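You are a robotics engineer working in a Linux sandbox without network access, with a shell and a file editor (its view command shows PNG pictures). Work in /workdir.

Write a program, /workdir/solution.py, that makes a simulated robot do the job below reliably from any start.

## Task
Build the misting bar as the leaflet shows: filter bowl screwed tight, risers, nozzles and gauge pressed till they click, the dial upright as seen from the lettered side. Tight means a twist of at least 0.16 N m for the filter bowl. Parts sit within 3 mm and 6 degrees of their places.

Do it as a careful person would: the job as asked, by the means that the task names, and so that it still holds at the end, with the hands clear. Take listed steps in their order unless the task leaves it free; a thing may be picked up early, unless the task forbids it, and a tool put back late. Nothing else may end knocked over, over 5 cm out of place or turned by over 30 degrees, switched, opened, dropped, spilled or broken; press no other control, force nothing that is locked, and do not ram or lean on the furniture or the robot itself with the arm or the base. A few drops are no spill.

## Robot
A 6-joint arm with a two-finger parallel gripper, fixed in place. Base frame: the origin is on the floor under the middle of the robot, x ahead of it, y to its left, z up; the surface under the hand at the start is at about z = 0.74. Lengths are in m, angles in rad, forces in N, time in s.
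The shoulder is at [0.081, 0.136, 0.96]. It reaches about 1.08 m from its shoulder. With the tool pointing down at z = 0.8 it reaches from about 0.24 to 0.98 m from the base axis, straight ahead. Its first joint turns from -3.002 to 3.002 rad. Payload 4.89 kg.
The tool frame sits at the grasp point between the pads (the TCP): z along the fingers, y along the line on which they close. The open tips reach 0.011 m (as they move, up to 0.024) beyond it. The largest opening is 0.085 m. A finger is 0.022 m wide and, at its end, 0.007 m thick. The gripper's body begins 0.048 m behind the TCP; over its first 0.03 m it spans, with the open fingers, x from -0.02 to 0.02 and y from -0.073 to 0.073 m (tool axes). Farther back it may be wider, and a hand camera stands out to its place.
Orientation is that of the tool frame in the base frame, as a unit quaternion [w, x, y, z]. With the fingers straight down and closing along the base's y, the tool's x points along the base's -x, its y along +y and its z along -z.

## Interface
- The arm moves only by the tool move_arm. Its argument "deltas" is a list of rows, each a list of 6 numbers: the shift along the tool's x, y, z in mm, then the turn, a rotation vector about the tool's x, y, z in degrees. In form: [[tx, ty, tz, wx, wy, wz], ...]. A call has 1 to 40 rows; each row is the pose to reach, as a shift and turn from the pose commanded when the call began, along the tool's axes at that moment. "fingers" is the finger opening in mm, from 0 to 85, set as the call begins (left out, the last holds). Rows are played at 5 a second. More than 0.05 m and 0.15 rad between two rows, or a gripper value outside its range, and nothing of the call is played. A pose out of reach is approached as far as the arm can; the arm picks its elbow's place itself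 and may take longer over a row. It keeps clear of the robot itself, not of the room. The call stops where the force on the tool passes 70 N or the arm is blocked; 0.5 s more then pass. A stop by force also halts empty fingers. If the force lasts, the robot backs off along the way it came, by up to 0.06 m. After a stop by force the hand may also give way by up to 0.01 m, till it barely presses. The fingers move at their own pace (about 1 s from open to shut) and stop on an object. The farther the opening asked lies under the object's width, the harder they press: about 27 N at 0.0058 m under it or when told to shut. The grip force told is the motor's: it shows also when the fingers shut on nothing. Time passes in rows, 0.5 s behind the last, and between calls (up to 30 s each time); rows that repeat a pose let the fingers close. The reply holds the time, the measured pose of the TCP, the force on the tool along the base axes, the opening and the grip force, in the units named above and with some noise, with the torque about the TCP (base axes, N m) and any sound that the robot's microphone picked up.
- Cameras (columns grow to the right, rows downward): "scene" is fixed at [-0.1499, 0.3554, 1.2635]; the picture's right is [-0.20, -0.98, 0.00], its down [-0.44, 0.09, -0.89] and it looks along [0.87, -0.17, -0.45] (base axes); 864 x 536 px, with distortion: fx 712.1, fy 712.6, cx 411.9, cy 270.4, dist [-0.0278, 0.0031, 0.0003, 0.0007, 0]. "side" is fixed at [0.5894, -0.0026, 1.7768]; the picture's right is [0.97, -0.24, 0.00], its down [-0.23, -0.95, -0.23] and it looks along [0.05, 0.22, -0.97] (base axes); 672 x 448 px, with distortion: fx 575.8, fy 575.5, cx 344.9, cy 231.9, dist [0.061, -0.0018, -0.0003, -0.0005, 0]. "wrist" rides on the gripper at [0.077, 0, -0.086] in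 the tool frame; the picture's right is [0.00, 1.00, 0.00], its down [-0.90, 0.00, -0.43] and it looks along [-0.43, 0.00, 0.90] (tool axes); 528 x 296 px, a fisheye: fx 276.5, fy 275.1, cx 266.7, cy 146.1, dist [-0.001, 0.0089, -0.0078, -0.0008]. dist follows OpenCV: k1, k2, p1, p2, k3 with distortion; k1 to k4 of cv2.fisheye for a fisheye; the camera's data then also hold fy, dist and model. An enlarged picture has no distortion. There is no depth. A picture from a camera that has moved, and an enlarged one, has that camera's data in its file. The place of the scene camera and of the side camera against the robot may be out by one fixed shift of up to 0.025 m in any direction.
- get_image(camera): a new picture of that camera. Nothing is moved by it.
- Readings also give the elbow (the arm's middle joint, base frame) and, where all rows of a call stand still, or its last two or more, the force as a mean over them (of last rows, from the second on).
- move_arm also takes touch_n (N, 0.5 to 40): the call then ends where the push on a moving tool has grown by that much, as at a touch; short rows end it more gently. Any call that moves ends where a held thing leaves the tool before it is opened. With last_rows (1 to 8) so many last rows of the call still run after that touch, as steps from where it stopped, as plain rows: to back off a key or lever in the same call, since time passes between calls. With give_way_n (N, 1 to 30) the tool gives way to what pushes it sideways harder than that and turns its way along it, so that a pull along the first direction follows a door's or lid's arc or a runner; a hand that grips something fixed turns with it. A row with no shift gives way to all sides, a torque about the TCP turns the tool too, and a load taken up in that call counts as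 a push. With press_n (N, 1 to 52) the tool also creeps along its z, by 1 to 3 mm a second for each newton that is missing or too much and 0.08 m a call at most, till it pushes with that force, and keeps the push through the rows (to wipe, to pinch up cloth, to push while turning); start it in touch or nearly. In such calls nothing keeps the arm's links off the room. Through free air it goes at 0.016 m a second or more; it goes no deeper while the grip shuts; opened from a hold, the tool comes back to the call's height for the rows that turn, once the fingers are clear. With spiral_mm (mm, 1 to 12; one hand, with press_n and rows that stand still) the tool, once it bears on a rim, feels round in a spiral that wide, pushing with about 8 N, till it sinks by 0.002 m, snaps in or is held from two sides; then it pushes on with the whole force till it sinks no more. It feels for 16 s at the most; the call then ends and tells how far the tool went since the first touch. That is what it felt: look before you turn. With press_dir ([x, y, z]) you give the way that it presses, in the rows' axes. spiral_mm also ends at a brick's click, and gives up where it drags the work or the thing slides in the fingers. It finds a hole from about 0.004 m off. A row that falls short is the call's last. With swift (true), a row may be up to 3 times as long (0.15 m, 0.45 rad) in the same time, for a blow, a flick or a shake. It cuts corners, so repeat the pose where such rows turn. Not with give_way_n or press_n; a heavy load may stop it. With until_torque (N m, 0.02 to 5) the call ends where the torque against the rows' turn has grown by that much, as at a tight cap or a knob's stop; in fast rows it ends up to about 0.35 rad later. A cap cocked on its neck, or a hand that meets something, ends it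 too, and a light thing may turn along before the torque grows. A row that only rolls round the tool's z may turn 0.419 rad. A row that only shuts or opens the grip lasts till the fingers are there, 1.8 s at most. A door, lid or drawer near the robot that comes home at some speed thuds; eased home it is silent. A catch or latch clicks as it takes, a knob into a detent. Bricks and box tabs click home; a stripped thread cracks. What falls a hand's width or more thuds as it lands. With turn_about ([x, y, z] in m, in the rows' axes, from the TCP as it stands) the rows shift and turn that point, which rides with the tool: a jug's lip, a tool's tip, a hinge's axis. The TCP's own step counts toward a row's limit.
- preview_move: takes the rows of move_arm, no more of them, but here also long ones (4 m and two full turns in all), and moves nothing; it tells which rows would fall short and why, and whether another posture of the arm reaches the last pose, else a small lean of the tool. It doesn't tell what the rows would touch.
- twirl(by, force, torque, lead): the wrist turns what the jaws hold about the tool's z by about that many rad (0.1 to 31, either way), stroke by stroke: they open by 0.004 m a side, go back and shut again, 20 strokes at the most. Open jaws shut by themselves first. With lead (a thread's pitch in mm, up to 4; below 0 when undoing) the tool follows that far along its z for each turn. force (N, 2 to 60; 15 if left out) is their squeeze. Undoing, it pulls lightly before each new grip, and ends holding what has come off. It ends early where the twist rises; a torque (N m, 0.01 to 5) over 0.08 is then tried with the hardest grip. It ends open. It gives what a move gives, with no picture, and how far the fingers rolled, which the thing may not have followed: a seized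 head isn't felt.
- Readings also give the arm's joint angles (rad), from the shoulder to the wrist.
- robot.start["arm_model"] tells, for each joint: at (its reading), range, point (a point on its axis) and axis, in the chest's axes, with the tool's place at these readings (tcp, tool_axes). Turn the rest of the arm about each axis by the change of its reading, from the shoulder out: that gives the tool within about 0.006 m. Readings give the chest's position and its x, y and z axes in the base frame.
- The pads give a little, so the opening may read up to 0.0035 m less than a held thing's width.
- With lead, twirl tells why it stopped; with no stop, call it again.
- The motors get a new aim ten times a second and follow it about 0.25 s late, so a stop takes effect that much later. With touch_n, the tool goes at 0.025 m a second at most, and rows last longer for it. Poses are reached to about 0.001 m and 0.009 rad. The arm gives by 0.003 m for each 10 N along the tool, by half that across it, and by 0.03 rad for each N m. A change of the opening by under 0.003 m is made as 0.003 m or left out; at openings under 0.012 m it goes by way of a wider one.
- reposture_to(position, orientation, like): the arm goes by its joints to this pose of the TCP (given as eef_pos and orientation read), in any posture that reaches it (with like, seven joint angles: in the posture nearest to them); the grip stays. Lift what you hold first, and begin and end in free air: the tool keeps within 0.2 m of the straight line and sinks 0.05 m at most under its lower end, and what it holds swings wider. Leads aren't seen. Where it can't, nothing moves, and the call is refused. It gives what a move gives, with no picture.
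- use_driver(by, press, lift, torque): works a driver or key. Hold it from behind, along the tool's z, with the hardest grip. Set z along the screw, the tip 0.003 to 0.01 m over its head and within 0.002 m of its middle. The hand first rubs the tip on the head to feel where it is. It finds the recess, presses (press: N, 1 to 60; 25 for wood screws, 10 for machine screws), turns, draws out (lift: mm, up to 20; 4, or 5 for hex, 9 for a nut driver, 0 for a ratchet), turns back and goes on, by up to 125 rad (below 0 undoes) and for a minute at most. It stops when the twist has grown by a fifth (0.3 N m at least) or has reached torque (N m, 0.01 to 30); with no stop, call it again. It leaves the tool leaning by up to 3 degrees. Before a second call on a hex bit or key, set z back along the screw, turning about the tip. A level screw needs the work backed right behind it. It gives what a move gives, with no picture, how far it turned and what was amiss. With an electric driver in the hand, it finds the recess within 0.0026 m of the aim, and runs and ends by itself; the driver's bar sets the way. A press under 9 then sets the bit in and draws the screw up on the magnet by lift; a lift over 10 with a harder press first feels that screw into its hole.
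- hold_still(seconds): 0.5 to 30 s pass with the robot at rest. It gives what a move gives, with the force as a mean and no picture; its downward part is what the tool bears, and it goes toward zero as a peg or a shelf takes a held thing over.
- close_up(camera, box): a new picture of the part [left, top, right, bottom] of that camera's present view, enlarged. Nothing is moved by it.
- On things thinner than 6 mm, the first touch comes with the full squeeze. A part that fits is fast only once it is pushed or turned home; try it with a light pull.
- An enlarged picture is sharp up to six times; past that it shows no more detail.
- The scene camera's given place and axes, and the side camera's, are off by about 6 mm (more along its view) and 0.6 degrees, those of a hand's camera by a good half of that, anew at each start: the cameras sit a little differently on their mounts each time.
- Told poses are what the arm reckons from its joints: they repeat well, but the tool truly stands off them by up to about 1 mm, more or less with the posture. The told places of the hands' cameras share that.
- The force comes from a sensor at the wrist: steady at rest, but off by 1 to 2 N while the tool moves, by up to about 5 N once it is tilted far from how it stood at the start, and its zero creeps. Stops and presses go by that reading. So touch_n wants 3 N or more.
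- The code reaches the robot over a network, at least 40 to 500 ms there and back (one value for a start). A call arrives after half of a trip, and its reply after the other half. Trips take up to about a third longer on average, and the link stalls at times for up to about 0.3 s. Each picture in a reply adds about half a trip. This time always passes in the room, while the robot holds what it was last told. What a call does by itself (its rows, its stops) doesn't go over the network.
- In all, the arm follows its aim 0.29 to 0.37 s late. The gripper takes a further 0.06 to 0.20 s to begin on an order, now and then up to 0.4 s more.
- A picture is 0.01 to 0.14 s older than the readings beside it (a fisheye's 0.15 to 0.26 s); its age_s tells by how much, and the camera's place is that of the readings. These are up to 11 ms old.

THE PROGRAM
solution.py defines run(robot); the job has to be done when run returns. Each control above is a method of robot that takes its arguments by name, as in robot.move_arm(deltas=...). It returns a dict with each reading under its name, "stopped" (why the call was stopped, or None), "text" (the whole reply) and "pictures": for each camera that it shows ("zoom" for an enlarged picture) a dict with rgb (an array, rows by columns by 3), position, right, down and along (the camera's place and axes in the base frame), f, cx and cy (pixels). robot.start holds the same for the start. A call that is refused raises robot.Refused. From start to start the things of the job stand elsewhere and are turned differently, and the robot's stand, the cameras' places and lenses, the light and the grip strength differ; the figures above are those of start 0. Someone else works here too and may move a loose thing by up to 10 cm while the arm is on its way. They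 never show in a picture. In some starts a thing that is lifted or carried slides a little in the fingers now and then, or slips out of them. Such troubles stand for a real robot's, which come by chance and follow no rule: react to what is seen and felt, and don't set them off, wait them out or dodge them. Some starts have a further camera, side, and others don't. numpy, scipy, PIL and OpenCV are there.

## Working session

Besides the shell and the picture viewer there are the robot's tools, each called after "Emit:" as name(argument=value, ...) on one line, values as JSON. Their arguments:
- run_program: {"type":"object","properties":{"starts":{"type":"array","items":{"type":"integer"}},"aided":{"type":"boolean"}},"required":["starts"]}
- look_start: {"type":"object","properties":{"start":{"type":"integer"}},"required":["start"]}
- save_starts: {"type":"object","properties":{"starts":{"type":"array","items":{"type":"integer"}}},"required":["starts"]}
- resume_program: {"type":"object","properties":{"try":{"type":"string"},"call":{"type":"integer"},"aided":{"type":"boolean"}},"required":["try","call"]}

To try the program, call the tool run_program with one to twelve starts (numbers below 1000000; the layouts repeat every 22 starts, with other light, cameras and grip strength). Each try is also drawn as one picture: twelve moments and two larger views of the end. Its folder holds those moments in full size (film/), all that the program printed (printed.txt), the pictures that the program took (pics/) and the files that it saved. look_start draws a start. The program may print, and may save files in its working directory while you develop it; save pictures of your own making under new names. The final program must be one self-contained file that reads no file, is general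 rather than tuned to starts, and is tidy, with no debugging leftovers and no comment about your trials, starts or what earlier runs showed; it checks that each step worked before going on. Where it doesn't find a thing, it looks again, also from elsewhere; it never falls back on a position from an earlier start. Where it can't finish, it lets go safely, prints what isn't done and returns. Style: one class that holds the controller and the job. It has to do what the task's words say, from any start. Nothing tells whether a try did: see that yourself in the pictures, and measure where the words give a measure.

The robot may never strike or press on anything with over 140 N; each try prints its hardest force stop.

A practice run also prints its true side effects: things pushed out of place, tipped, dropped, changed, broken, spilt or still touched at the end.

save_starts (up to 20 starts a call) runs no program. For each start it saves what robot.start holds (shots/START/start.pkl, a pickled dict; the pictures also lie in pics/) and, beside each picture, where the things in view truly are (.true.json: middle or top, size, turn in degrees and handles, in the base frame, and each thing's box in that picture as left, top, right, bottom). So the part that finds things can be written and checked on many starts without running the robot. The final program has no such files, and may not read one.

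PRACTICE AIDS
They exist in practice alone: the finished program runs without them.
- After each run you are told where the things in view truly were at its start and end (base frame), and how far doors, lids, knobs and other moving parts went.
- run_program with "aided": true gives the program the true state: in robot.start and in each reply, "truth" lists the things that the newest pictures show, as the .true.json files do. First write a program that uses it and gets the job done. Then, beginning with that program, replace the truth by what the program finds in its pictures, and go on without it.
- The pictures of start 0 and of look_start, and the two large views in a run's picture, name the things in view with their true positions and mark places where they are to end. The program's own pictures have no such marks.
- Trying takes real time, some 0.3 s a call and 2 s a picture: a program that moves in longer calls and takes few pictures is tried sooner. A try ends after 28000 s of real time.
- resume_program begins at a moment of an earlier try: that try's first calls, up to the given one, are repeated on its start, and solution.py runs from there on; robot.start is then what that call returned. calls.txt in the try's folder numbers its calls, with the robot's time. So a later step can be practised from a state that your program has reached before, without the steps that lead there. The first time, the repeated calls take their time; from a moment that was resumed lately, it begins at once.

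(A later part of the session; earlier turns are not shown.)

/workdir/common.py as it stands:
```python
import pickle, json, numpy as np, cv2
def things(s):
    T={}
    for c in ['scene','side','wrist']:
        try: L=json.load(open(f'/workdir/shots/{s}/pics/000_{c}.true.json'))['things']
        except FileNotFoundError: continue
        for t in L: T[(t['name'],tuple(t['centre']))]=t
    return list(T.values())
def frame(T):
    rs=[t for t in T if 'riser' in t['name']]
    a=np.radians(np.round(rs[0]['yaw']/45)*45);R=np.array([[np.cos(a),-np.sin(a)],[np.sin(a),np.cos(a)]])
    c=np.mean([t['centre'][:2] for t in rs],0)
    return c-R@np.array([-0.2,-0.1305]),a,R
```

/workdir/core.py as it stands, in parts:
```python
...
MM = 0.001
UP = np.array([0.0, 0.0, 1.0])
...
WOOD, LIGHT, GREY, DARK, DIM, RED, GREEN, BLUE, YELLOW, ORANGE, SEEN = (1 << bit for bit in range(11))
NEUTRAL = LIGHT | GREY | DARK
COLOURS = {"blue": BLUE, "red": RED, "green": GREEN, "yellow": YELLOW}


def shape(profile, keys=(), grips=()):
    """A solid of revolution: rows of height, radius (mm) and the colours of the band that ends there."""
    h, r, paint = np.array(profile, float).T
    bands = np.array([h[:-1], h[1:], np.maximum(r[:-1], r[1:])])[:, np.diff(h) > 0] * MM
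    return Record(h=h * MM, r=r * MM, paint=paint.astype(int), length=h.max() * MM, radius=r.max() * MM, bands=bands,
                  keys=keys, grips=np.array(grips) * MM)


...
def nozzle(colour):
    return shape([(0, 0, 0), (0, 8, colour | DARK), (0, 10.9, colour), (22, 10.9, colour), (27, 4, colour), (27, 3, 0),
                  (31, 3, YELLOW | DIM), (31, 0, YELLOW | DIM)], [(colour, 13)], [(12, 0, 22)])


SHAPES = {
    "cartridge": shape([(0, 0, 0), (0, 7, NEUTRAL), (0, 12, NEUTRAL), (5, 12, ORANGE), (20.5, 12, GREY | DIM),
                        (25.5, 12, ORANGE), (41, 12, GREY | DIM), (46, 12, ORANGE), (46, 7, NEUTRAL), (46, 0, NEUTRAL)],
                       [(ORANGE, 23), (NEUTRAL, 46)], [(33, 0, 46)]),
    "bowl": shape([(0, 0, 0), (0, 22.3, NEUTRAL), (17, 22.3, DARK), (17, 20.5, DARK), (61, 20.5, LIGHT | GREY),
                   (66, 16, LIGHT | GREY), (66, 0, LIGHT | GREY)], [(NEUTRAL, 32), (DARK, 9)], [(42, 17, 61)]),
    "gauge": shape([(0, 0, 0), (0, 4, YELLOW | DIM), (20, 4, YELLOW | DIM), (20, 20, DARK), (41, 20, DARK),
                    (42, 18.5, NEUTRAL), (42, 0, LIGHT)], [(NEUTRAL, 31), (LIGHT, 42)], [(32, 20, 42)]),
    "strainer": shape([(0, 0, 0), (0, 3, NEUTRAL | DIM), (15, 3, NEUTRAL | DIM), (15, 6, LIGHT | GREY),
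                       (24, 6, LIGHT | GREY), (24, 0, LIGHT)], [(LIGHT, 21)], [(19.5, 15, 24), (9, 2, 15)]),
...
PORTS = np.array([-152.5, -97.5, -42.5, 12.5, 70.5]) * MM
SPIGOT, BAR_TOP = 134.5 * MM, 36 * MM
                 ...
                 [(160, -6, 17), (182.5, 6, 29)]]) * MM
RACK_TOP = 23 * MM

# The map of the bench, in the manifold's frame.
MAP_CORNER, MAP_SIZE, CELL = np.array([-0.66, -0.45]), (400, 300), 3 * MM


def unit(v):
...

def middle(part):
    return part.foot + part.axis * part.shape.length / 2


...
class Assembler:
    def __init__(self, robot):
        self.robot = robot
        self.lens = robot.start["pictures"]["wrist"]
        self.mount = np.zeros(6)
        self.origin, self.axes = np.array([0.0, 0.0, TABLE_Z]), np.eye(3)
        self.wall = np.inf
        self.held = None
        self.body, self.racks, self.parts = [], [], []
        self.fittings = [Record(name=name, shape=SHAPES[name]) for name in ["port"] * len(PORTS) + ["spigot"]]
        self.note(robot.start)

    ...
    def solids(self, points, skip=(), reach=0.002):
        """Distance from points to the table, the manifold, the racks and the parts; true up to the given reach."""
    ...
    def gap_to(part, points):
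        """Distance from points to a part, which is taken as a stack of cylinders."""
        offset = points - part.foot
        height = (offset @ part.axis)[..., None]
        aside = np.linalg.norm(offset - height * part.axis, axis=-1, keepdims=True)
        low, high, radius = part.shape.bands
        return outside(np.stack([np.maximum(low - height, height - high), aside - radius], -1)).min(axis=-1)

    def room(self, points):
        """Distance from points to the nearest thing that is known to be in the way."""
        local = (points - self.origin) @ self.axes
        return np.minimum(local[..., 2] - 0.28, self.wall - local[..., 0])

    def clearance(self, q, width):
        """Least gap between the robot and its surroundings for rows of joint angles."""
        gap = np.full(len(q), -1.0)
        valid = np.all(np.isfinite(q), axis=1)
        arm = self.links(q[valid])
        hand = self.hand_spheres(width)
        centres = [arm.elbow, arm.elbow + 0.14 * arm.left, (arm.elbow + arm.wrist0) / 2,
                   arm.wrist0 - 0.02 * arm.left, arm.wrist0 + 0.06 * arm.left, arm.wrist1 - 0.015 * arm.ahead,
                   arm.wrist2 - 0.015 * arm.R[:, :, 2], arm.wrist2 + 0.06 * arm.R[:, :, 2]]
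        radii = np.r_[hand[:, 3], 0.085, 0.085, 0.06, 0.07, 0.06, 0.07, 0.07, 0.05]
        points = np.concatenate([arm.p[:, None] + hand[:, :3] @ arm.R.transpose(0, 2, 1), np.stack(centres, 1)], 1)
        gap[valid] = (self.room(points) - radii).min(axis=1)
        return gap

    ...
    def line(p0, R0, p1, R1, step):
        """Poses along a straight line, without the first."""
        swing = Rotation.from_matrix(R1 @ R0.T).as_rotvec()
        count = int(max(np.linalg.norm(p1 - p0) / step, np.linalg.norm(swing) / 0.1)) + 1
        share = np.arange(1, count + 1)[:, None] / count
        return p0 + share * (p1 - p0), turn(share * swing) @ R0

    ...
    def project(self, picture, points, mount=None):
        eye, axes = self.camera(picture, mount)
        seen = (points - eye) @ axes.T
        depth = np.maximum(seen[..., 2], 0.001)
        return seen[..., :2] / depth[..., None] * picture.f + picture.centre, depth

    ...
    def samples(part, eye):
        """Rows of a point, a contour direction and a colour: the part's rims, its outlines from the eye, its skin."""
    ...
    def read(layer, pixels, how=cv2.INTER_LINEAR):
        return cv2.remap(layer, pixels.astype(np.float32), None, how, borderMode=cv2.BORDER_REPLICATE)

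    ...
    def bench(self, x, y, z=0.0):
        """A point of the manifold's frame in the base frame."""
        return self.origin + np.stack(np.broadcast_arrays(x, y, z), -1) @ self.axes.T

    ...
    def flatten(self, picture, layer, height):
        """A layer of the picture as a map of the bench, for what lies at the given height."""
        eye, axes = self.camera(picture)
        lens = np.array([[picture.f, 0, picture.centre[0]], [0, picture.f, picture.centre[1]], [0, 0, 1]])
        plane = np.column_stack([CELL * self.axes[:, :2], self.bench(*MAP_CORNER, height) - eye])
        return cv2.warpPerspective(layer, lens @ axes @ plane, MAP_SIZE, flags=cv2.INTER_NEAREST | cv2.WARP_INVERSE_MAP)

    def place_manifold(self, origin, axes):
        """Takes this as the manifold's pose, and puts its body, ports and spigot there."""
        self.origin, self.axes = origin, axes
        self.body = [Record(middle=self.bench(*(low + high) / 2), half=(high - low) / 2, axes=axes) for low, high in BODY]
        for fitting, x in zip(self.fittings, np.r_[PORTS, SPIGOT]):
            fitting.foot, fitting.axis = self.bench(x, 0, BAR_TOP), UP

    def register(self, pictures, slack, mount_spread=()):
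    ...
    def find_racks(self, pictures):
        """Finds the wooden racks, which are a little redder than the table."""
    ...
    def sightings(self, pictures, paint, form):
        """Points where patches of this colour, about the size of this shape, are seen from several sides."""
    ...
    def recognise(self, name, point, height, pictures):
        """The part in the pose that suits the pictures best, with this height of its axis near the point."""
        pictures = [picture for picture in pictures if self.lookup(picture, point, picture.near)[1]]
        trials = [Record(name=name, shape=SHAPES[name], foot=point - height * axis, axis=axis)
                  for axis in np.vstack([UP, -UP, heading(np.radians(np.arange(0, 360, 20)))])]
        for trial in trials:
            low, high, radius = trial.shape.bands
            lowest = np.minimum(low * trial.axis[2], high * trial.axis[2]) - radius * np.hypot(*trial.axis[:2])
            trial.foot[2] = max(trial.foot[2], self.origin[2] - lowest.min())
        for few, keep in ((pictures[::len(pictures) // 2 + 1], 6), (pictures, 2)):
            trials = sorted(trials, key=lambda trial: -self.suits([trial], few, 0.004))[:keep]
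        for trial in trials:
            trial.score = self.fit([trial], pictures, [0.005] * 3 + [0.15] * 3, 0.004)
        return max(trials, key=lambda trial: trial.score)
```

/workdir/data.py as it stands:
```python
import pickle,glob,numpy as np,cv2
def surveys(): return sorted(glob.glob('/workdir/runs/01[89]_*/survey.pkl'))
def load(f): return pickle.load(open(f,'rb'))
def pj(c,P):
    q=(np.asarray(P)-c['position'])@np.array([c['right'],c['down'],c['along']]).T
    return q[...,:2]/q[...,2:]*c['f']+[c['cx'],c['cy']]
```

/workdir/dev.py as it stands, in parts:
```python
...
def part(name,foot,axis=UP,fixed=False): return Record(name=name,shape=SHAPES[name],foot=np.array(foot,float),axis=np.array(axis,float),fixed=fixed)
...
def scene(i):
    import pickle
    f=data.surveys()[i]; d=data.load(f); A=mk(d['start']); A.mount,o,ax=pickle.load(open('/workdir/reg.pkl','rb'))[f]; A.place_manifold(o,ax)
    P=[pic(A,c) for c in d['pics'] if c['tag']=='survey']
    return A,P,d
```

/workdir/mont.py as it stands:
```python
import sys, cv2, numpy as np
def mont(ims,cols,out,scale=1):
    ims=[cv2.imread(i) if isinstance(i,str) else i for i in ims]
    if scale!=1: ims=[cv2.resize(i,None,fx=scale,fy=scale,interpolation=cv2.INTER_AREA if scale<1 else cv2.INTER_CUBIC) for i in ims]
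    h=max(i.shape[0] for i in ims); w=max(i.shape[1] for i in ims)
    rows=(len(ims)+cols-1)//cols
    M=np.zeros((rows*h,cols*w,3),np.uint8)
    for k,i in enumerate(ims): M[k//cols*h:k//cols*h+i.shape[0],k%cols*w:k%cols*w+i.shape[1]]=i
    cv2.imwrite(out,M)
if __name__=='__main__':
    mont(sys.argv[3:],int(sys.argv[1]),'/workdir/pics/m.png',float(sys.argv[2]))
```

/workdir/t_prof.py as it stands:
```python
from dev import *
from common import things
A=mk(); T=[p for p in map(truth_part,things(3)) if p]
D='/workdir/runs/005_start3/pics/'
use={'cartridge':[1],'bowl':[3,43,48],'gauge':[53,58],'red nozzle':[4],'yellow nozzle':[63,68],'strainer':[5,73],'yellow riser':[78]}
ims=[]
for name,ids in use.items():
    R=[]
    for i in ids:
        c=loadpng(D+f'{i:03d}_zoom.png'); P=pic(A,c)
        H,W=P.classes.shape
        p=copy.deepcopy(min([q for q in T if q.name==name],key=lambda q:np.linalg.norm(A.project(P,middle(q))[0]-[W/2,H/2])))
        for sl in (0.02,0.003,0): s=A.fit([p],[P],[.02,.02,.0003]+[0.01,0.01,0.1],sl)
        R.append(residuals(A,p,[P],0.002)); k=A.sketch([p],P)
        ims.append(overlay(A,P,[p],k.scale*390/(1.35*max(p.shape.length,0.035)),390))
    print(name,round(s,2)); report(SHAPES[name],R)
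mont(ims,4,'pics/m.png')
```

View /workdir/pics/m.png

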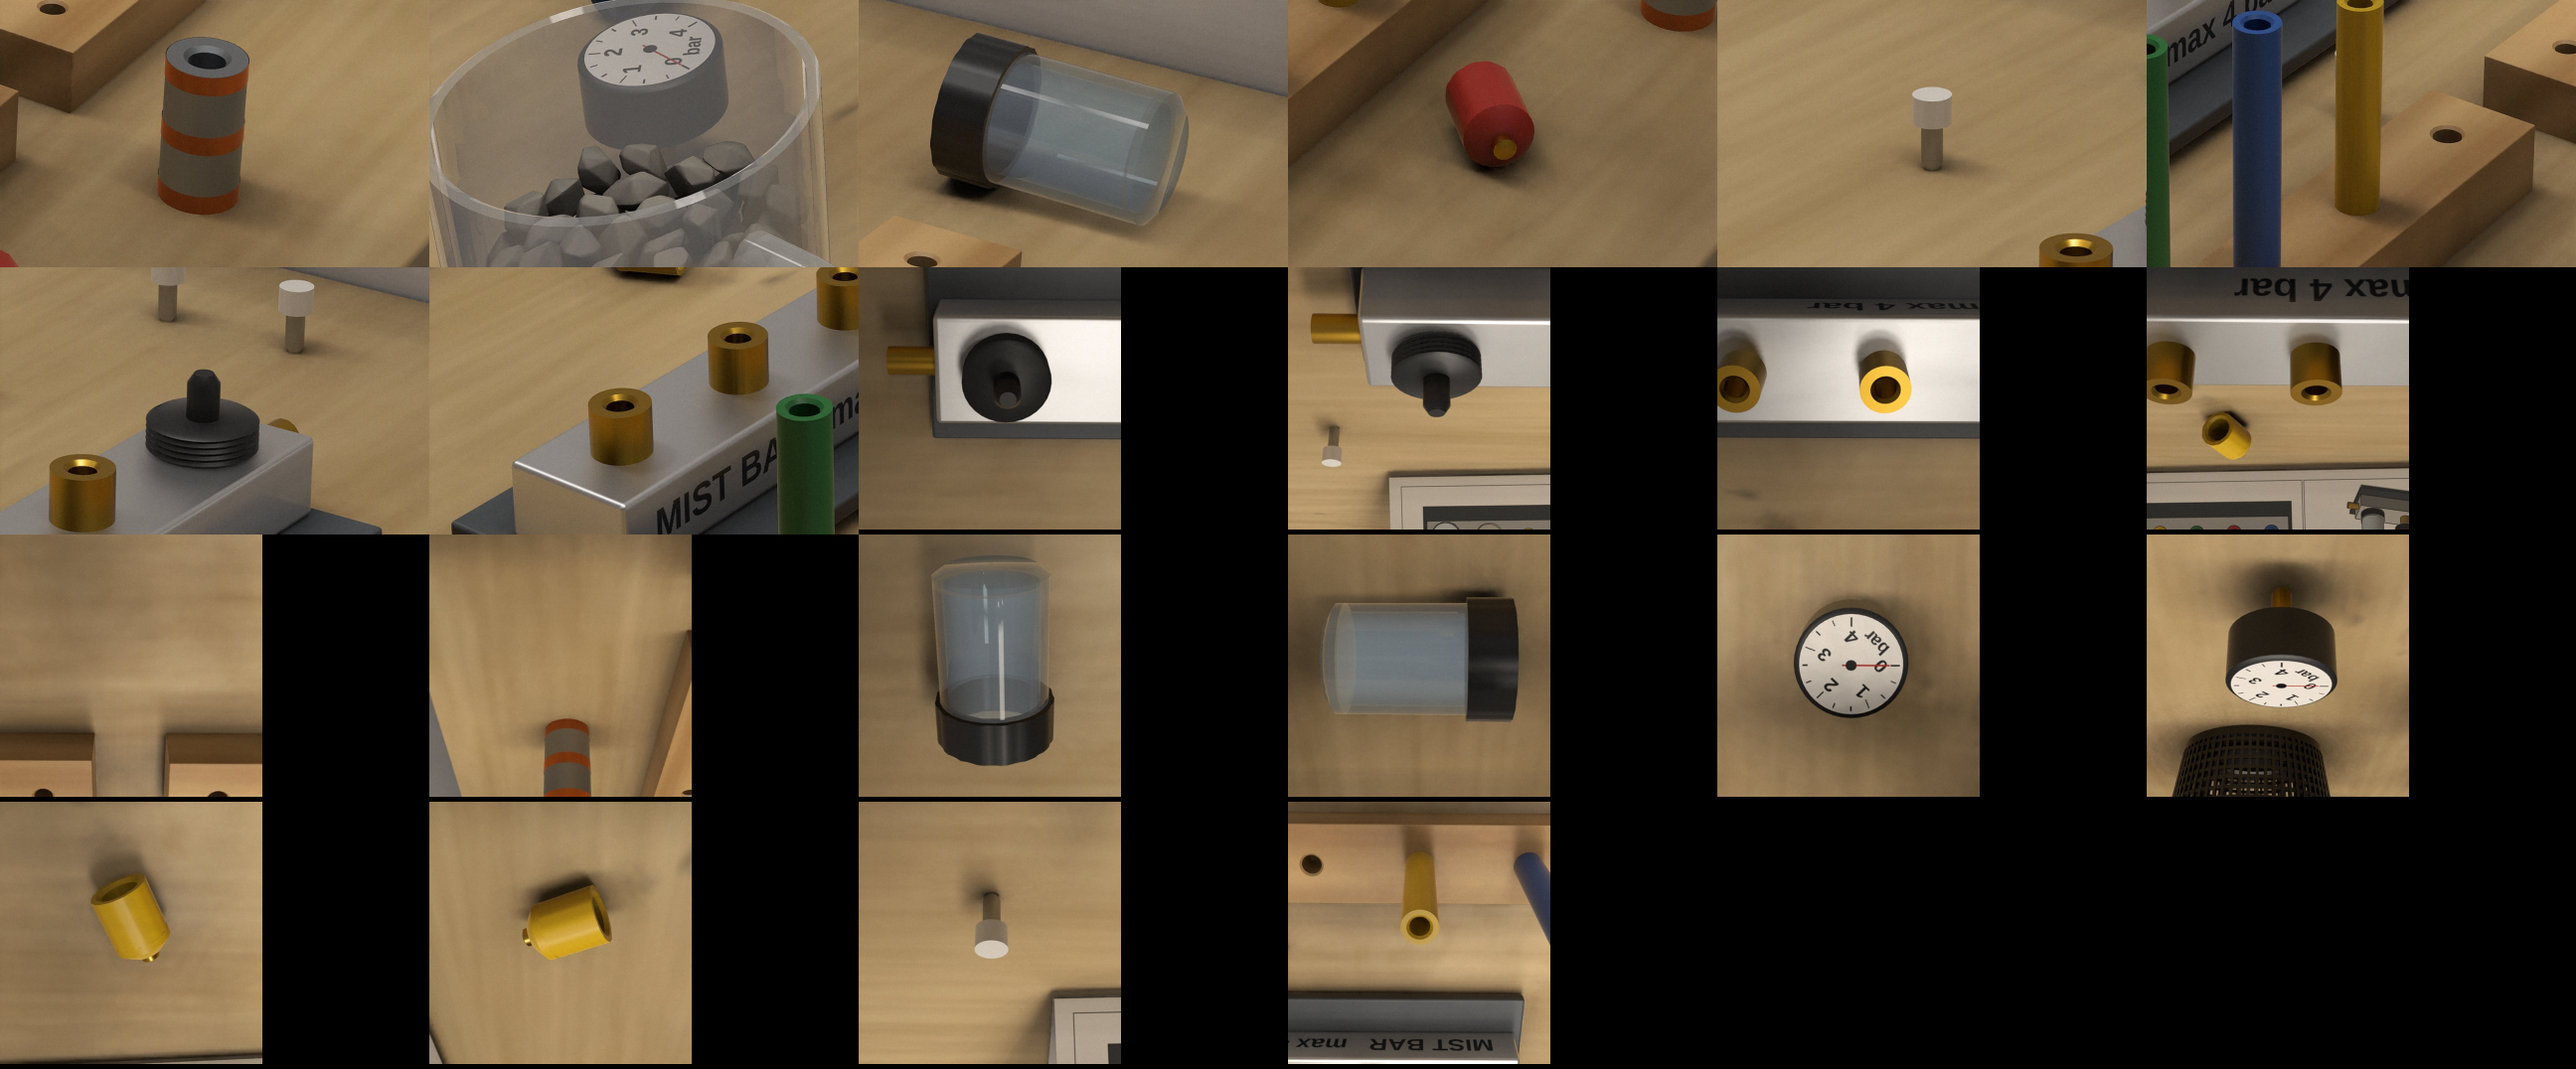

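```bash
cd /workdir; python - <<'E'
s=open('core.py').read()
s=s.replace('''        self.fittings = [Record(name=name, shape=SHAPES[name]) for name in ["port"] * len(PORTS) + ["spigot"]]
''','')
s=s.replace("self.body, self.racks, self.parts = [], [], []","self.body, self.fittings, self.racks, self.parts = [], [], [], []")
s=s.replace('''        for fitting, x in zip(self.fittings, np.r_[PORTS, SPIGOT]):
            fitting.foot, fitting.axis = self.bench(x, 0, BAR_TOP), UP
''','''        self.fittings = [piece("port", self.bench(x, 0, BAR_TOP)) for x in PORTS]
        self.fittings.append(piece("spigot", self.bench(SPIGOT, 0, BAR_TOP)))
''')
s=s.replace('''def middle(part):''','''def piece(name, foot, axis=UP):
    """A part in a pose: its foot is the end that goes down when it is fitted."""
    return Record(name=name, shape=SHAPES[name], foot=foot, axis=axis, seated=False)


def middle(part):''')
s=s.replace("Record(name=name, shape=SHAPES[name], foot=point - height * axis, axis=axis)","piece(name, point - height * axis, axis)")
open('core.py','w').write(s)
E
rm pics/m.png; python t_prof.py
```

```text
cartridge 0.89
   ('rim', 2) 0.0 12.0 n 25 dh,dr [ 0.27 -0.06] w 0.98
   ('rim', 3) 5.0 12.0 n 25 dh,dr [ 0.99 -0.17] w 0.95
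   ('rim', 4) 20.5 12.0 n 25 dh,dr [-0.26  0.03] w 0.99
   ('rim', 5) 25.5 12.0 n 25 dh,dr [0.59 0.06] w 0.93
   ('rim', 6) 41.0 12.0 n 25 dh,dr [-0.86  0.01] w 0.96
   ('rim', 7) 46.0 12.0 n 48 dh,dr [-0.08 -0.09] w 0.95
   ('rim', 8) 46.0 7.0 n 28 dh,dr [ 0.03 -0.1 ] w 0.94
   ('side', 3) 5.0 12.0 n 6 dh,dr [ 0.   -0.09] w 0.84
   ('side', 4) 20.5 12.0 n 20 dh,dr [-0.   -0.15] w 0.94
   ('side', 5) 25.5 12.0 n 6 dh,dr [-0. -0.] w 1.0
   ('side', 6) 41.0 12.0 n 20 dh,dr [-0.   -0.15] w 0.94
   ('side', 7) 46.0 12.0 n 6 dh,dr [ 0.   -0.08] w 0.79
bowl 0.62
   ('rim', 1) 0.0 22.3 n 65 dh,dr [ 1.16 -0.07] w 0.47
   ('rim', 2) 17.0 22.3 n 86 dh,dr [ 0.04 -0.53] w 0.5
   ('rim', 3) 17.0 20.5 n 71 dh,dr [-0.07  0.07] w 0.62
   ('rim', 4) 61.0 20.5 n 76 dh,dr [0.19 0.33] w 0.31
   ('rim', 5) 66.0 16.0 n 91 dh,dr [-0.07  0.07] w 0.38
   ('side', 2) 17.0 22.3 n 65 dh,dr [-0.   -0.15] w 0.54
   ('side', 4) 61.0 20.5 n 143 dh,dr [-0.   -0.18] w 0.49
   ('side', 5) 66.0 16.0 n 18 dh,dr [-0.15 -0.17] w 0.17
gauge 0.61
   ('rim', 1) 0.0 4.0 n 9 dh,dr [ 0.17 -0.15] w 0.64
   ('rim', 3) 20.0 20.0 n 34 dh,dr [ 0.16 -0.41] w 0.3
   ('rim', 4) 41.0 20.0 n 77 dh,dr [-0.71 -0.67] w 0.29
   ('rim', 5) 42.0 18.5 n 96 dh,dr [-0.13 -0.36] w 0.48
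   ('side', 2) 20.0 4.0 n 12 dh,dr [-0.    0.25] w 0.27
   ('side', 4) 41.0 20.0 n 42 dh,dr [-0.   -0.22] w 0.74
red nozzle 0.88
   ('rim', 2) 0.0 10.9 n 23 dh,dr [-0.36 -0.32] w 0.85
   ('rim', 3) 22.0 10.9 n 43 dh,dr [-0.06 -0.17] w 0.84
   ('rim', 4) 27.0 4.0 n 11 dh,dr [-0.35 -0.11] w 0.62
   ('rim', 5) 27.0 3.0 n 7 dh,dr [0.24 0.09] w 0.35
   ('rim', 6) 31.0 3.0 n 12 dh,dr [-1.24 -0.09] w 0.49
   ('side', 3) 22.0 10.9 n 28 dh,dr [-0.   -0.29] w 0.76
   ('side', 6) 31.0 3.0 n 4 dh,dr [0.   0.41] w 0.97
yellow nozzle 0.79
   ('rim', 1) 0.0 8.0 n 64 dh,dr [-0.23  1.19] w 0.6
   ('rim', 2) 0.0 10.9 n 86 dh,dr [-0.15 -0.85] w 0.48
   ('rim', 3) 22.0 10.9 n 46 dh,dr [ 0.11 -0.3 ] w 0.53
   ('rim', 4) 27.0 4.0 n 12 dh,dr [-0.09  0.03] w 0.62
   ('rim', 6) 31.0 3.0 n 10 dh,dr [-1.53 -0.95] w 0.76
   ('side', 3) 22.0 10.9 n 56 dh,dr [ 0.  -0.8] w 0.31
   ('side', 4) 27.0 4.0 n 12 dh,dr [-0.42 -0.3 ] w 0.67
   ('side', 6) 31.0 3.0 n 8 dh,dr [ 0.   -0.09] w 0.28
strainer 0.78
   ('rim', 1) 0.0 3.0 n 14 dh,dr [-0.09 -0.61] w 0.55
   ('rim', 3) 15.0 6.0 n 26 dh,dr [-0.08 -0.32] w 0.8
   ('rim', 4) 24.0 6.0 n 48 dh,dr [-0.09 -0.11] w 0.9
   ('side', 2) 15.0 3.0 n 34 dh,dr [-0.    0.18] w 0.89
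   ('side', 4) 24.0 6.0 n 24 dh,dr [-0.   -0.21] w 0.71
yellow riser 0.9
   ('rim', 2) 2.0 4.0 n 5 dh,dr [ 0.05 -0.02] w 0.69
   ('rim', 4) 14.0 7.0 n 15 dh,dr [-0.37 -0.09] w 0.81
   ('rim', 5) 84.0 7.0 n 28 dh,dr [-0.15 -0.23] w 0.93
   ('rim', 6) 84.0 4.5 n 18 dh,dr [-0.01  0.09] w 0.95
   ('side', 5) 84.0 7.0 n 48 dh,dr [ 0.   -0.31] w 0.98
```

View /workdir/pics/m.png

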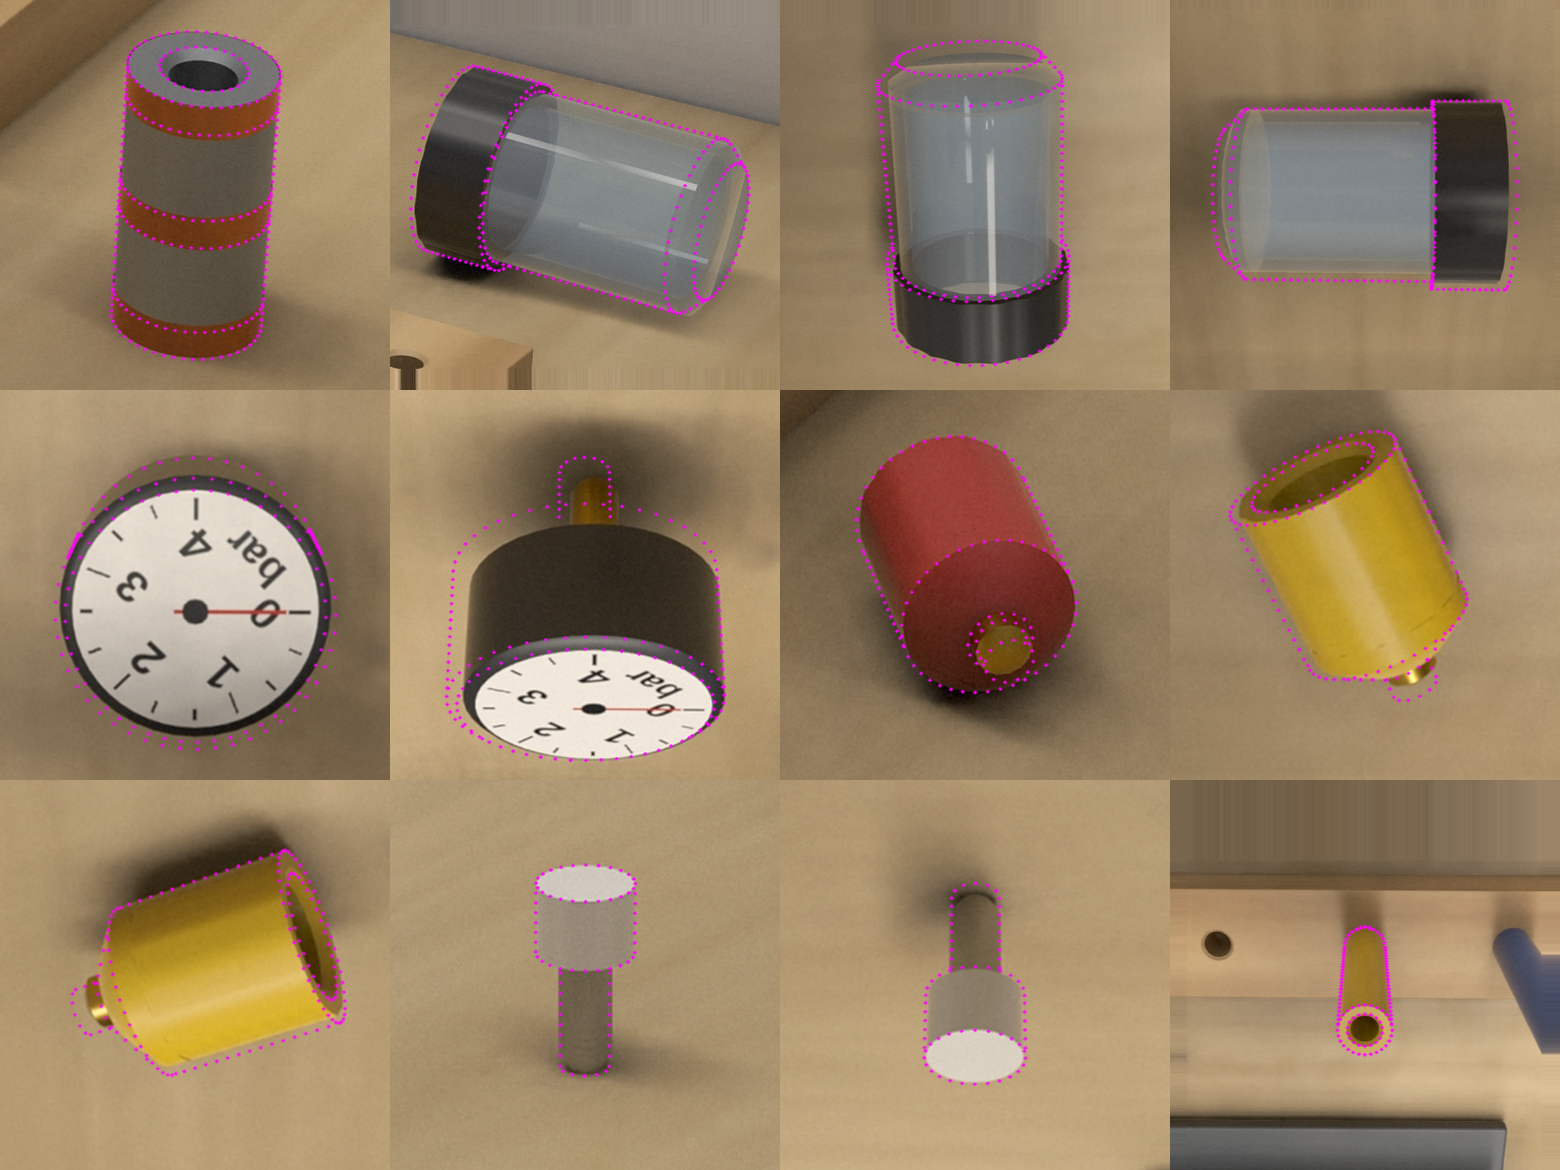

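```bash
cd /workdir; python - <<'E'
s=open('core.py').read()
s=s.replace('''(0, 12, NEUTRAL), (5, 12, ORANGE), (20.5, 12, GREY | DIM),
                        (25.5, 12, ORANGE), (41, 12, GREY | DIM)''','''(0, 12, NEUTRAL), (6, 12, ORANGE), (20, 12, GREY | DIM),
                        (26, 12, ORANGE), (40, 12, GREY | DIM)''')
s=s.replace('''(0, 8, colour | DARK), (0, 10.9, colour), (22, 10.9, colour), (27, 4, colour), (27, 3, 0),
                  (31, 3, YELLOW | DIM), (31, 0, YELLOW | DIM)]''','''(0, 8.5, colour | DARK), (0, 10.8, colour), (22.5, 10.8, colour), (27.5, 4, colour),
                  (27.5, 3, 0), (30.5, 3, YELLOW | DIM), (30.5, 0, YELLOW | DIM)]''')
s=s.replace('''(0, 3, NEUTRAL | DIM), (15, 3, NEUTRAL | DIM)''','''(0, 2.4, NEUTRAL | DIM), (1, 3.2, 0), (15, 3.2, NEUTRAL | DIM)''')
open('core.py','w').write(s)
s=open('t_prof.py').read()
s=s.replace("[.02,.02,.0003]+[0.01,0.01,0.1]","[.02,.02,.01]+[0.03,0.03,0.1]").replace("(0.02,0.003,0)","(0.02,0.003,0.003,0.002,0)")
s=s.replace("        for sl in","        if i>10: A.mount=np.array([0,0,-0.005,0,0,0.]); A.origin[2]=0.7\n        else: A.mount=np.zeros(6)\n        for sl in")
s=s.replace("'cartridge':[1],","").replace(",'strainer':[5,73],'yellow riser':[78]","").replace("390","300")
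open('t_prof.py','w').write(s)
E
rm pics/m.png; python t_prof.py
```

```text
bowl 0.78
   ('rim', 1) 0.0 22.3 n 69 dh,dr [0.2  0.21] w 0.56
   ('rim', 2) 17.0 22.3 n 83 dh,dr [-0.03 -0.29] w 0.64
   ('rim', 3) 17.0 20.5 n 69 dh,dr [-0.15  1.01] w 0.57
   ('rim', 4) 61.0 20.5 n 73 dh,dr [-0.06  0.05] w 0.67
   ('rim', 5) 66.0 16.0 n 106 dh,dr [ 0.1 -0.1] w 0.56
   ('side', 2) 17.0 22.3 n 55 dh,dr [-0.    0.06] w 0.82
   ('side', 4) 61.0 20.5 n 120 dh,dr [ 0.   -0.09] w 0.91
   ('side', 5) 66.0 16.0 n 15 dh,dr [0.58 0.64] w 0.31
gauge 0.81
   ('rim', 1) 0.0 4.0 n 9 dh,dr [ 0.37 -0.67] w 0.68
   ('rim', 3) 20.0 20.0 n 42 dh,dr [ 1.57 -0.13] w 0.66
   ('rim', 4) 41.0 20.0 n 85 dh,dr [-0.16  0.03] w 0.76
   ('rim', 5) 42.0 18.5 n 96 dh,dr [-0.64  1.41] w 0.52
   ('side', 2) 20.0 4.0 n 12 dh,dr [ 0.   -0.23] w 0.56
   ('side', 4) 41.0 20.0 n 56 dh,dr [0. 0.] w 0.85
red nozzle 0.88
   ('rim', 2) 0.0 10.8 n 23 dh,dr [-0.27 -0.1 ] w 0.89
   ('rim', 3) 22.5 10.8 n 43 dh,dr [0.03 0.01] w 0.83
   ('rim', 4) 27.5 4.0 n 11 dh,dr [-0.2  -0.12] w 0.62
   ('rim', 5) 27.5 3.0 n 7 dh,dr [-0.43  0.21] w 0.35
   ('rim', 6) 30.5 3.0 n 12 dh,dr [-0.84  0.47] w 0.93
   ('side', 3) 22.5 10.8 n 30 dh,dr [-0.   -0.06] w 0.85
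   ('side', 6) 30.5 3.0 n 2 dh,dr [-0.    0.42] w 0.92
yellow nozzle 0.89
   ('rim', 1) 0.0 8.5 n 68 dh,dr [-0.29  0.9 ] w 0.53
   ('rim', 2) 0.0 10.8 n 86 dh,dr [-0.09 -0.21] w 0.7
   ('rim', 3) 22.5 10.8 n 46 dh,dr [ 0.5  -0.26] w 0.76
   ('rim', 4) 27.5 4.0 n 12 dh,dr [0.11 0.36] w 0.67
   ('rim', 6) 30.5 3.0 n 14 dh,dr [-0.45 -0.1 ] w 0.82
   ('side', 3) 22.5 10.8 n 60 dh,dr [ 0.   -0.14] w 0.77
   ('side', 4) 27.5 4.0 n 12 dh,dr [0.12 0.08] w 0.6
   ('side', 6) 30.5 3.0 n 4 dh,dr [-0.    0.36] w 0.82
```

View /workdir/pics/m.png

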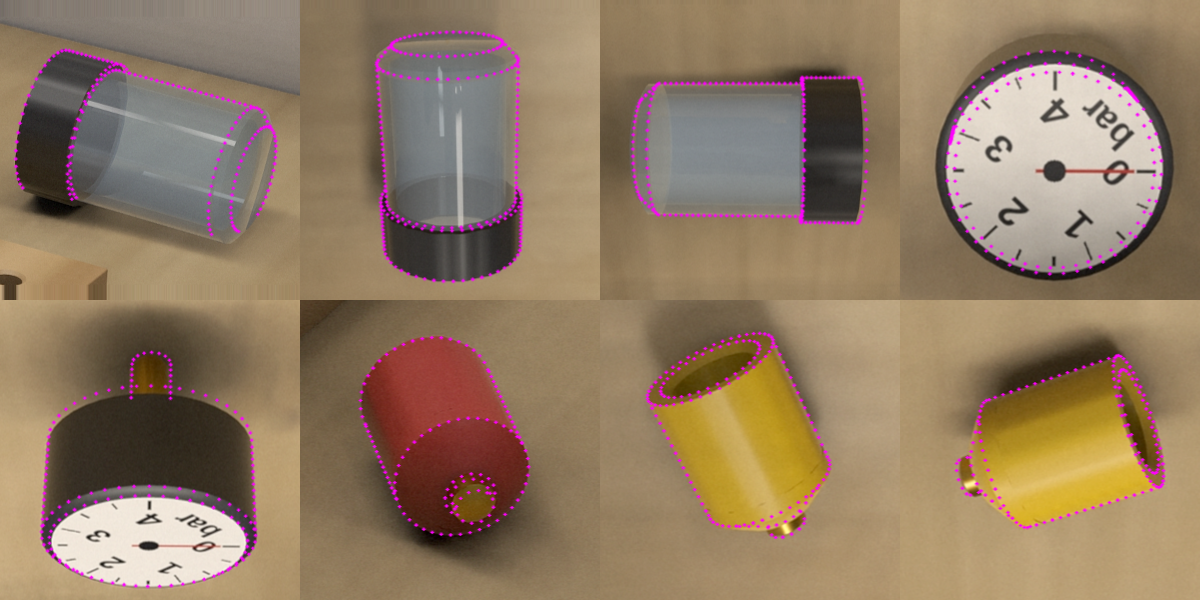

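```bash
cd /workdir; python - <<'E'
s=open('core.py').read()
s=s.replace('''(0, 8.5, colour | DARK), (0, 10.8, colour), (22.5, 10.8, colour), (27.5, 4, colour),
                  (27.5, 3, 0), (30.5, 3, YELLOW | DIM), (30.5, 0, YELLOW | DIM)]''','''(0, 9.3, colour | DARK), (0, 10.8, colour), (22.8, 10.8, colour), (27.6, 4, colour),
                  (27.6, 3.3, 0), (30.2, 3.3, YELLOW | DIM), (30.2, 0, YELLOW | DIM)]''')
s=s.replace('''[(0, 0, 0), (0, 4, YELLOW | DIM), (20, 4, YELLOW | DIM), (20, 20, DARK), (41, 20, DARK),
                    (42, 18.5, NEUTRAL), (42, 0, LIGHT)]''','''[(0, 0, 0), (0, 3, YELLOW | DIM), (1.5, 4, 0), (22, 4, YELLOW | DIM), (22, 20, DARK),
                    (41, 20, DARK), (42, 18.2, 0), (42, 0, LIGHT)]''')
s=s.replace("[(32, 20, 42)]","[(32, 22, 42)]")
s=s.replace('''        for trial in trials:
            low, high''','''        trials += [piece(name, np.r_[point[:2], self.origin[2] + level]) for level in (0, RACK_TOP - STEM)]
        for trial in trials:
            low, high''')
s=s.replace("RACK_TOP = 23 * MM","RACK_TOP, STEM = 23 * MM, 14 * MM")
s=s.replace('''        return max(trials, key=lambda trial: trial.score)
''','''        part = max(trials, key=lambda trial: trial.score)
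        if name == "cartridge" and part.axis[2] < 0:
            part.foot, part.axis = part.foot + part.axis * part.shape.length, -part.axis
        return part

    def plausible(self, part):
        """Whether the part rests on something and shares its place with nothing else."""
        skin = self.samples(part, part.foot + UP)[:, :3]
        return (part.score > 0.45 and self.solids(skin, [part], 0.01).min() < 0.005
                and self.solids(middle(part), [part]) > 0.001)

    def find_parts(self, names, pictures):
        """Adds to the known parts those of the given names that the pictures show; a name may come more than once."""
        for name in dict.fromkeys(names):
            found = []
            for paint, height in SHAPES[name].keys:
                for point in self.sightings(pictures, paint, SHAPES[name]):
                    if sum(part.score > 0.65 for part in found) >= names.count(name):
                        break
                    taken = any(self.gap_to(part, point) < 0.002 and part.score > 0.6 for part in found)
                    if not taken and self.solids(point) > 0.001 and not self.on_map(self.clutter, point):
                        found += filter(self.plausible, [self.recognise(name, point, height * MM, pictures)])
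            found.sort(key=lambda part: -part.score)
            for _ in range(names.count(name)):
                self.parts += [part for part in found if self.plausible(part) and part not in self.parts][:1]

    # ---- mapping what else is in the way ----

    def on_map(self, layer, points):
        cells = np.rint((((points - self.origin) @ self.axes)[..., :2] - MAP_CORNER) / CELL).astype(int)
        column, row = np.moveaxis(np.clip(cells, 0, np.array(MAP_SIZE) - 1), -1, 0)
        return layer[row, column]

    def hidden(self, pictures, heights):
        """For each height, the cells that no picture sees through to the bare table or to a known thing."""
        corners = np.mgrid[-1:2:2, -1:2:2, -1:2:2].reshape(3, -1).T
        hidden = np.ones((len(heights),) + MAP_SIZE[::-1], bool)
        for picture in pictures:
            bare = (picture.classes & WOOD > 0) & (picture.tones[..., 1] + picture.tones[..., 2] > -0.07)
            bare = (bare & (picture.tones[..., 0] > -0.35)).astype(np.uint8)
            known = [box.middle + corners * box.half @ box.axes.T for box in self.body + self.racks]
            known += [self.samples(part, picture.position)[:, :3] for part in self.fittings + self.parts]
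            for pixels, depth in (self.project(picture, points) for points in known):
                if depth.min() > 0.05:
                    outline = cv2.convexHull(pixels.astype(np.int32))
                    cv2.polylines(cv2.fillConvexPoly(bare, outline, 1), [outline], True, 1, 9)
            bare = cv2.erode(bare * np.isinf(picture.near), np.ones((3, 3)))
            bare = cv2.morphologyEx(bare, cv2.MORPH_OPEN, np.ones((9, 9)))
            hidden &= [self.flatten(picture, bare, height) == 0 for height in heights]
        return hidden

    def find_clutter(self, pictures):
        """Marks the cells that lie off the table or under big things such as the leaflet."""
        hidden = self.hidden(pictures, [0.0])[0]
        self.clutter = cv2.morphologyEx(hidden.astype(np.uint8), cv2.MORPH_OPEN, np.ones((17, 17))) > 0
        x, y = (MAP_CORNER[k] + CELL * np.arange(MAP_SIZE[k]) for k in (0, 1))
        self.table_end = x[np.sum(~hidden, axis=0) * CELL > 0.15].max()
        self.table_front = y[np.sum(~hidden, axis=1) * CELL > 0.25].min()

    def map_obstacles(self, pictures):
        """Works out the distance to everything on the table that is neither the manifold, a rack nor a part."""
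        x, y = (MAP_CORNER[k] + CELL * np.arange(MAP_SIZE[k]) for k in (0, 1))
        on_table = (y[:, None] > self.table_front + 0.015) & (x < self.table_end - 0.015)
        hidden = self.hidden(pictures, np.arange(0, CLUTTER_TOP, 2 * CELL)) & on_table
        footprint = ndimage.binary_opening(hidden[1], np.ones((5, 5)))
        hidden &= ndimage.distance_transform_edt(~footprint) * CELL < 0.045
        blocked = ndimage.binary_opening(hidden, np.ones((1, 2, 2)))[:, ::2, ::2]
        self.distances = ndimage.distance_transform_edt(~blocked).astype(np.float32) * 2 * CELL - CELL
''')
s=s.replace('''MAP_CORNER, MAP_SIZE, CELL = np.array([-0.66, -0.45]), (400, 300), 3 * MM
''','''MAP_CORNER, MAP_SIZE, CELL = np.array([-0.66, -0.45]), (400, 300), 3 * MM
CLUTTER_TOP = 0.3
''')
s=s.replace("part not in self.parts][:1]","not any(part is known for known in self.parts)][:1]")
s=s.replace('''        self.wall = np.inf
''','''        self.table_end, self.table_front = np.inf, -np.inf
        self.clutter, self.distances = None, None
''')
a=s.index('    def room(self'); b=s.index('    def clearance')
s=s[:a]+'''    def room(self, points):
        """Distance from points to the wall at the table's end and to the other things that stand on the table."""
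        local = (points - self.origin) @ self.axes
        gap = self.table_end - local[..., 0]
        if self.distances is None:
            return np.minimum(gap, local[..., 2] - CLUTTER_TOP + 0.02)
        index = (local - np.r_[MAP_CORNER, 0])[..., ::-1] / (2 * CELL)
        nearest = np.clip(np.rint(index), 0, np.array(self.distances.shape) - 1).astype(int)
        beyond = np.linalg.norm(index - nearest, axis=-1) * 2 * CELL
        mapped = self.distances[nearest[..., 0], nearest[..., 1], nearest[..., 2]]
        return np.minimum(gap, np.where(beyond > 2 * CELL, np.hypot(mapped, beyond), mapped))

'''+s[b:]
s=s.replace('''COLOURS = {"blue": BLUE, "red": RED, "green": GREEN, "yellow": YELLOW}
''','''COLOURS = {"blue": BLUE, "red": RED, "green": GREEN, "yellow": YELLOW}
KIT = ([f"{colour} {kind}" for kind in ("riser", "nozzle") for colour in COLOURS]
       + ["cartridge", "gauge", "bowl"] + 4 * ["strainer"])
''')
open('core.py','w').write(s)
E
cat > t_det.py <<'E'
from dev import *
import sys,pickle
ims=[]
for i in map(int,sys.argv[1:]):
    A,P,d=scene(i); t=time.time(); A.find_racks(P); A.find_clutter(P); A.find_parts(KIT,P); t1=time.time(); A.map_obstacles(P)
    print(i,'racks',[(np.round((r.middle-A.origin)@A.axes*1e3)[:2].tolist(),np.round(r.half*2e3)[:2].tolist()) for r in A.racks],round(A.table_end,3),round(A.table_front,3),round(t1-t),round(time.time()-t1),len(A.parts))
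    T=[p for p in map(truth_part,d['truth']) if p]; out=[]
    for p in A.parts:
        tr=min([q for q in T if q.name==p.name],key=lambda q:np.linalg.norm(middle(q)-middle(p)),default=None)
        e=np.linalg.norm(middle(tr)-middle(p))*1e3 if tr else 999; an=np.degrees(np.arccos(np.clip(tr.axis@p.axis,-1,1))) if tr else 0
        if e>3.5 or an>8 or p.score<0.6: out.append(f'{p.name} {p.score:.2f} {e:.1f}mm {an:.0f}d;')
    print('   ',*out)
    H=((A.distances<0)*np.arange(1,len(A.distances)+1)[:,None,None]).max(0)
    im=cv2.resize(cv2.applyColorMap((H*5).astype(np.uint8),cv2.COLORMAP_JET),None,fx=2,fy=2,interpolation=cv2.INTER_NEAREST)
    for p in A.parts:
        u=[tuple(np.rint((((x-A.origin)@A.axes)[:2]-MAP_CORNER)/CELL).astype(int).tolist()) for x in (p.foot,p.foot+p.axis*p.shape.length)]
        cv2.line(im,u[0],u[1],(255,255,255),int(p.shape.radius*2/CELL))
    cv2.imwrite(f'pics/h{i}.png',im[::-1])
    A.robot=None; pickle.dump(A,open(f'/tmp/A{i}.pkl','wb'))
E
(python t_det.py 0 1 2 3 4 5 > /tmp/a.txt 2>&1 &  python t_det.py 6 7 8 9 10 11 > /tmp/b.txt 2>&1; wait); cat /tmp/a.txt /tmp/b.txt; rm -f pics/m.png; python mont.py 4 1 pics/h{0,1,2,3,4,5,6,7,8,9,10,11}.png
```

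```text
0 racks [([-173.0, -128.0], [48.0, 252.0]), ([74.0, -128.0], [42.0, 180.0])] 0.36 -0.267 15 1 15
    blue riser 0.60 2.2mm 0d; yellow nozzle 0.91 4.2mm 4d; bowl 0.62 4.4mm 2d; strainer 0.59 0.9mm 2d; strainer 0.58 1.6mm 2d;
1 racks [([-215.0, -128.0], [174.0, 48.0])] 0.36 -0.267 13 1 15
    blue riser 0.50 1.5mm 0d; green riser 0.49 1.9mm 1d; strainer 0.60 2.0mm 0d; strainer 0.55 2.0mm 1d;
2 racks [([-171.0, -126.0], [51.0, 255.0]), ([77.0, -126.0], [51.0, 180.0])] 0.36 -0.267 10 1 15
    strainer 0.57 1.3mm 1d;
3 racks [([-171.0, -126.0], [51.0, 255.0]), ([74.0, -126.0], [51.0, 180.0])] 0.363 -0.267 13 1 15
    blue riser 0.59 1.8mm 1d; blue nozzle 0.83 6.3mm 177d; strainer 0.57 6.6mm 173d;
4 racks [([-173.0, -126.0], [51.0, 258.0]), ([74.0, -127.0], [48.0, 180.0])] 0.363 -0.267 14 1 15
    blue riser 0.46 2.3mm 0d; green riser 0.54 2.7mm 1d; green nozzle 0.79 3.6mm 2d; strainer 0.54 2.7mm 2d;
5 racks [([-171.0, -129.0], [45.0, 255.0]), ([75.0, -126.0], [45.0, 177.0])] 0.363 -0.267 14 1 15
    blue riser 0.53 1.8mm 1d; blue nozzle 0.77 4.7mm 87d; strainer 0.57 1.5mm 0d;
6 racks [([-174.0, -126.0], [51.0, 255.0]), ([72.0, -116.0], [72.0, 177.0])] 0.363 -0.267 19 1 14
    blue riser 0.50 4.1mm 0d; strainer 0.56 2.3mm 2d; strainer 0.54 1.5mm 2d; strainer 0.54 2.2mm 3d;
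7 racks [([-172.0, -127.0], [48.0, 258.0]), ([75.0, -129.0], [45.0, 177.0])] 0.363 -0.267 12 1 15
    blue riser 0.47 2.0mm 1d; green riser 0.56 2.3mm 2d; blue nozzle 0.74 3.9mm 98d; green nozzle 0.55 2.0mm 4d; strainer 0.73 2.8mm 11d;
8 racks [([-173.0, -126.0], [51.0, 258.0]), ([75.0, -126.0], [51.0, 177.0])] 0.36 -0.267 12 1 15
    bowl 0.61 5.0mm 3d;
9 racks [([-173.0, -127.0], [51.0, 252.0]), ([76.0, -126.0], [45.0, 180.0])] 0.363 -0.267 13 1 15
    strainer 0.63 71.2mm 171d;
10 racks [([-173.0, -132.0], [57.0, 258.0]), ([74.0, -129.0], [51.0, 180.0])] 0.363 -0.267 13 1 15
    blue riser 0.57 1.5mm 0d; strainer 0.51 155.1mm 176d;
11 racks [([-173.0, -124.0], [258.0, 54.0]), ([75.0, -126.0], [51.0, 183.0])] 0.36 -0.267 25 1 15
    blue riser 0.62 4.0mm 1d; red nozzle 0.84 4.4mm 80d; bowl 0.59 5.6mm 3d; strainer 0.57 159.4mm 172d;
```

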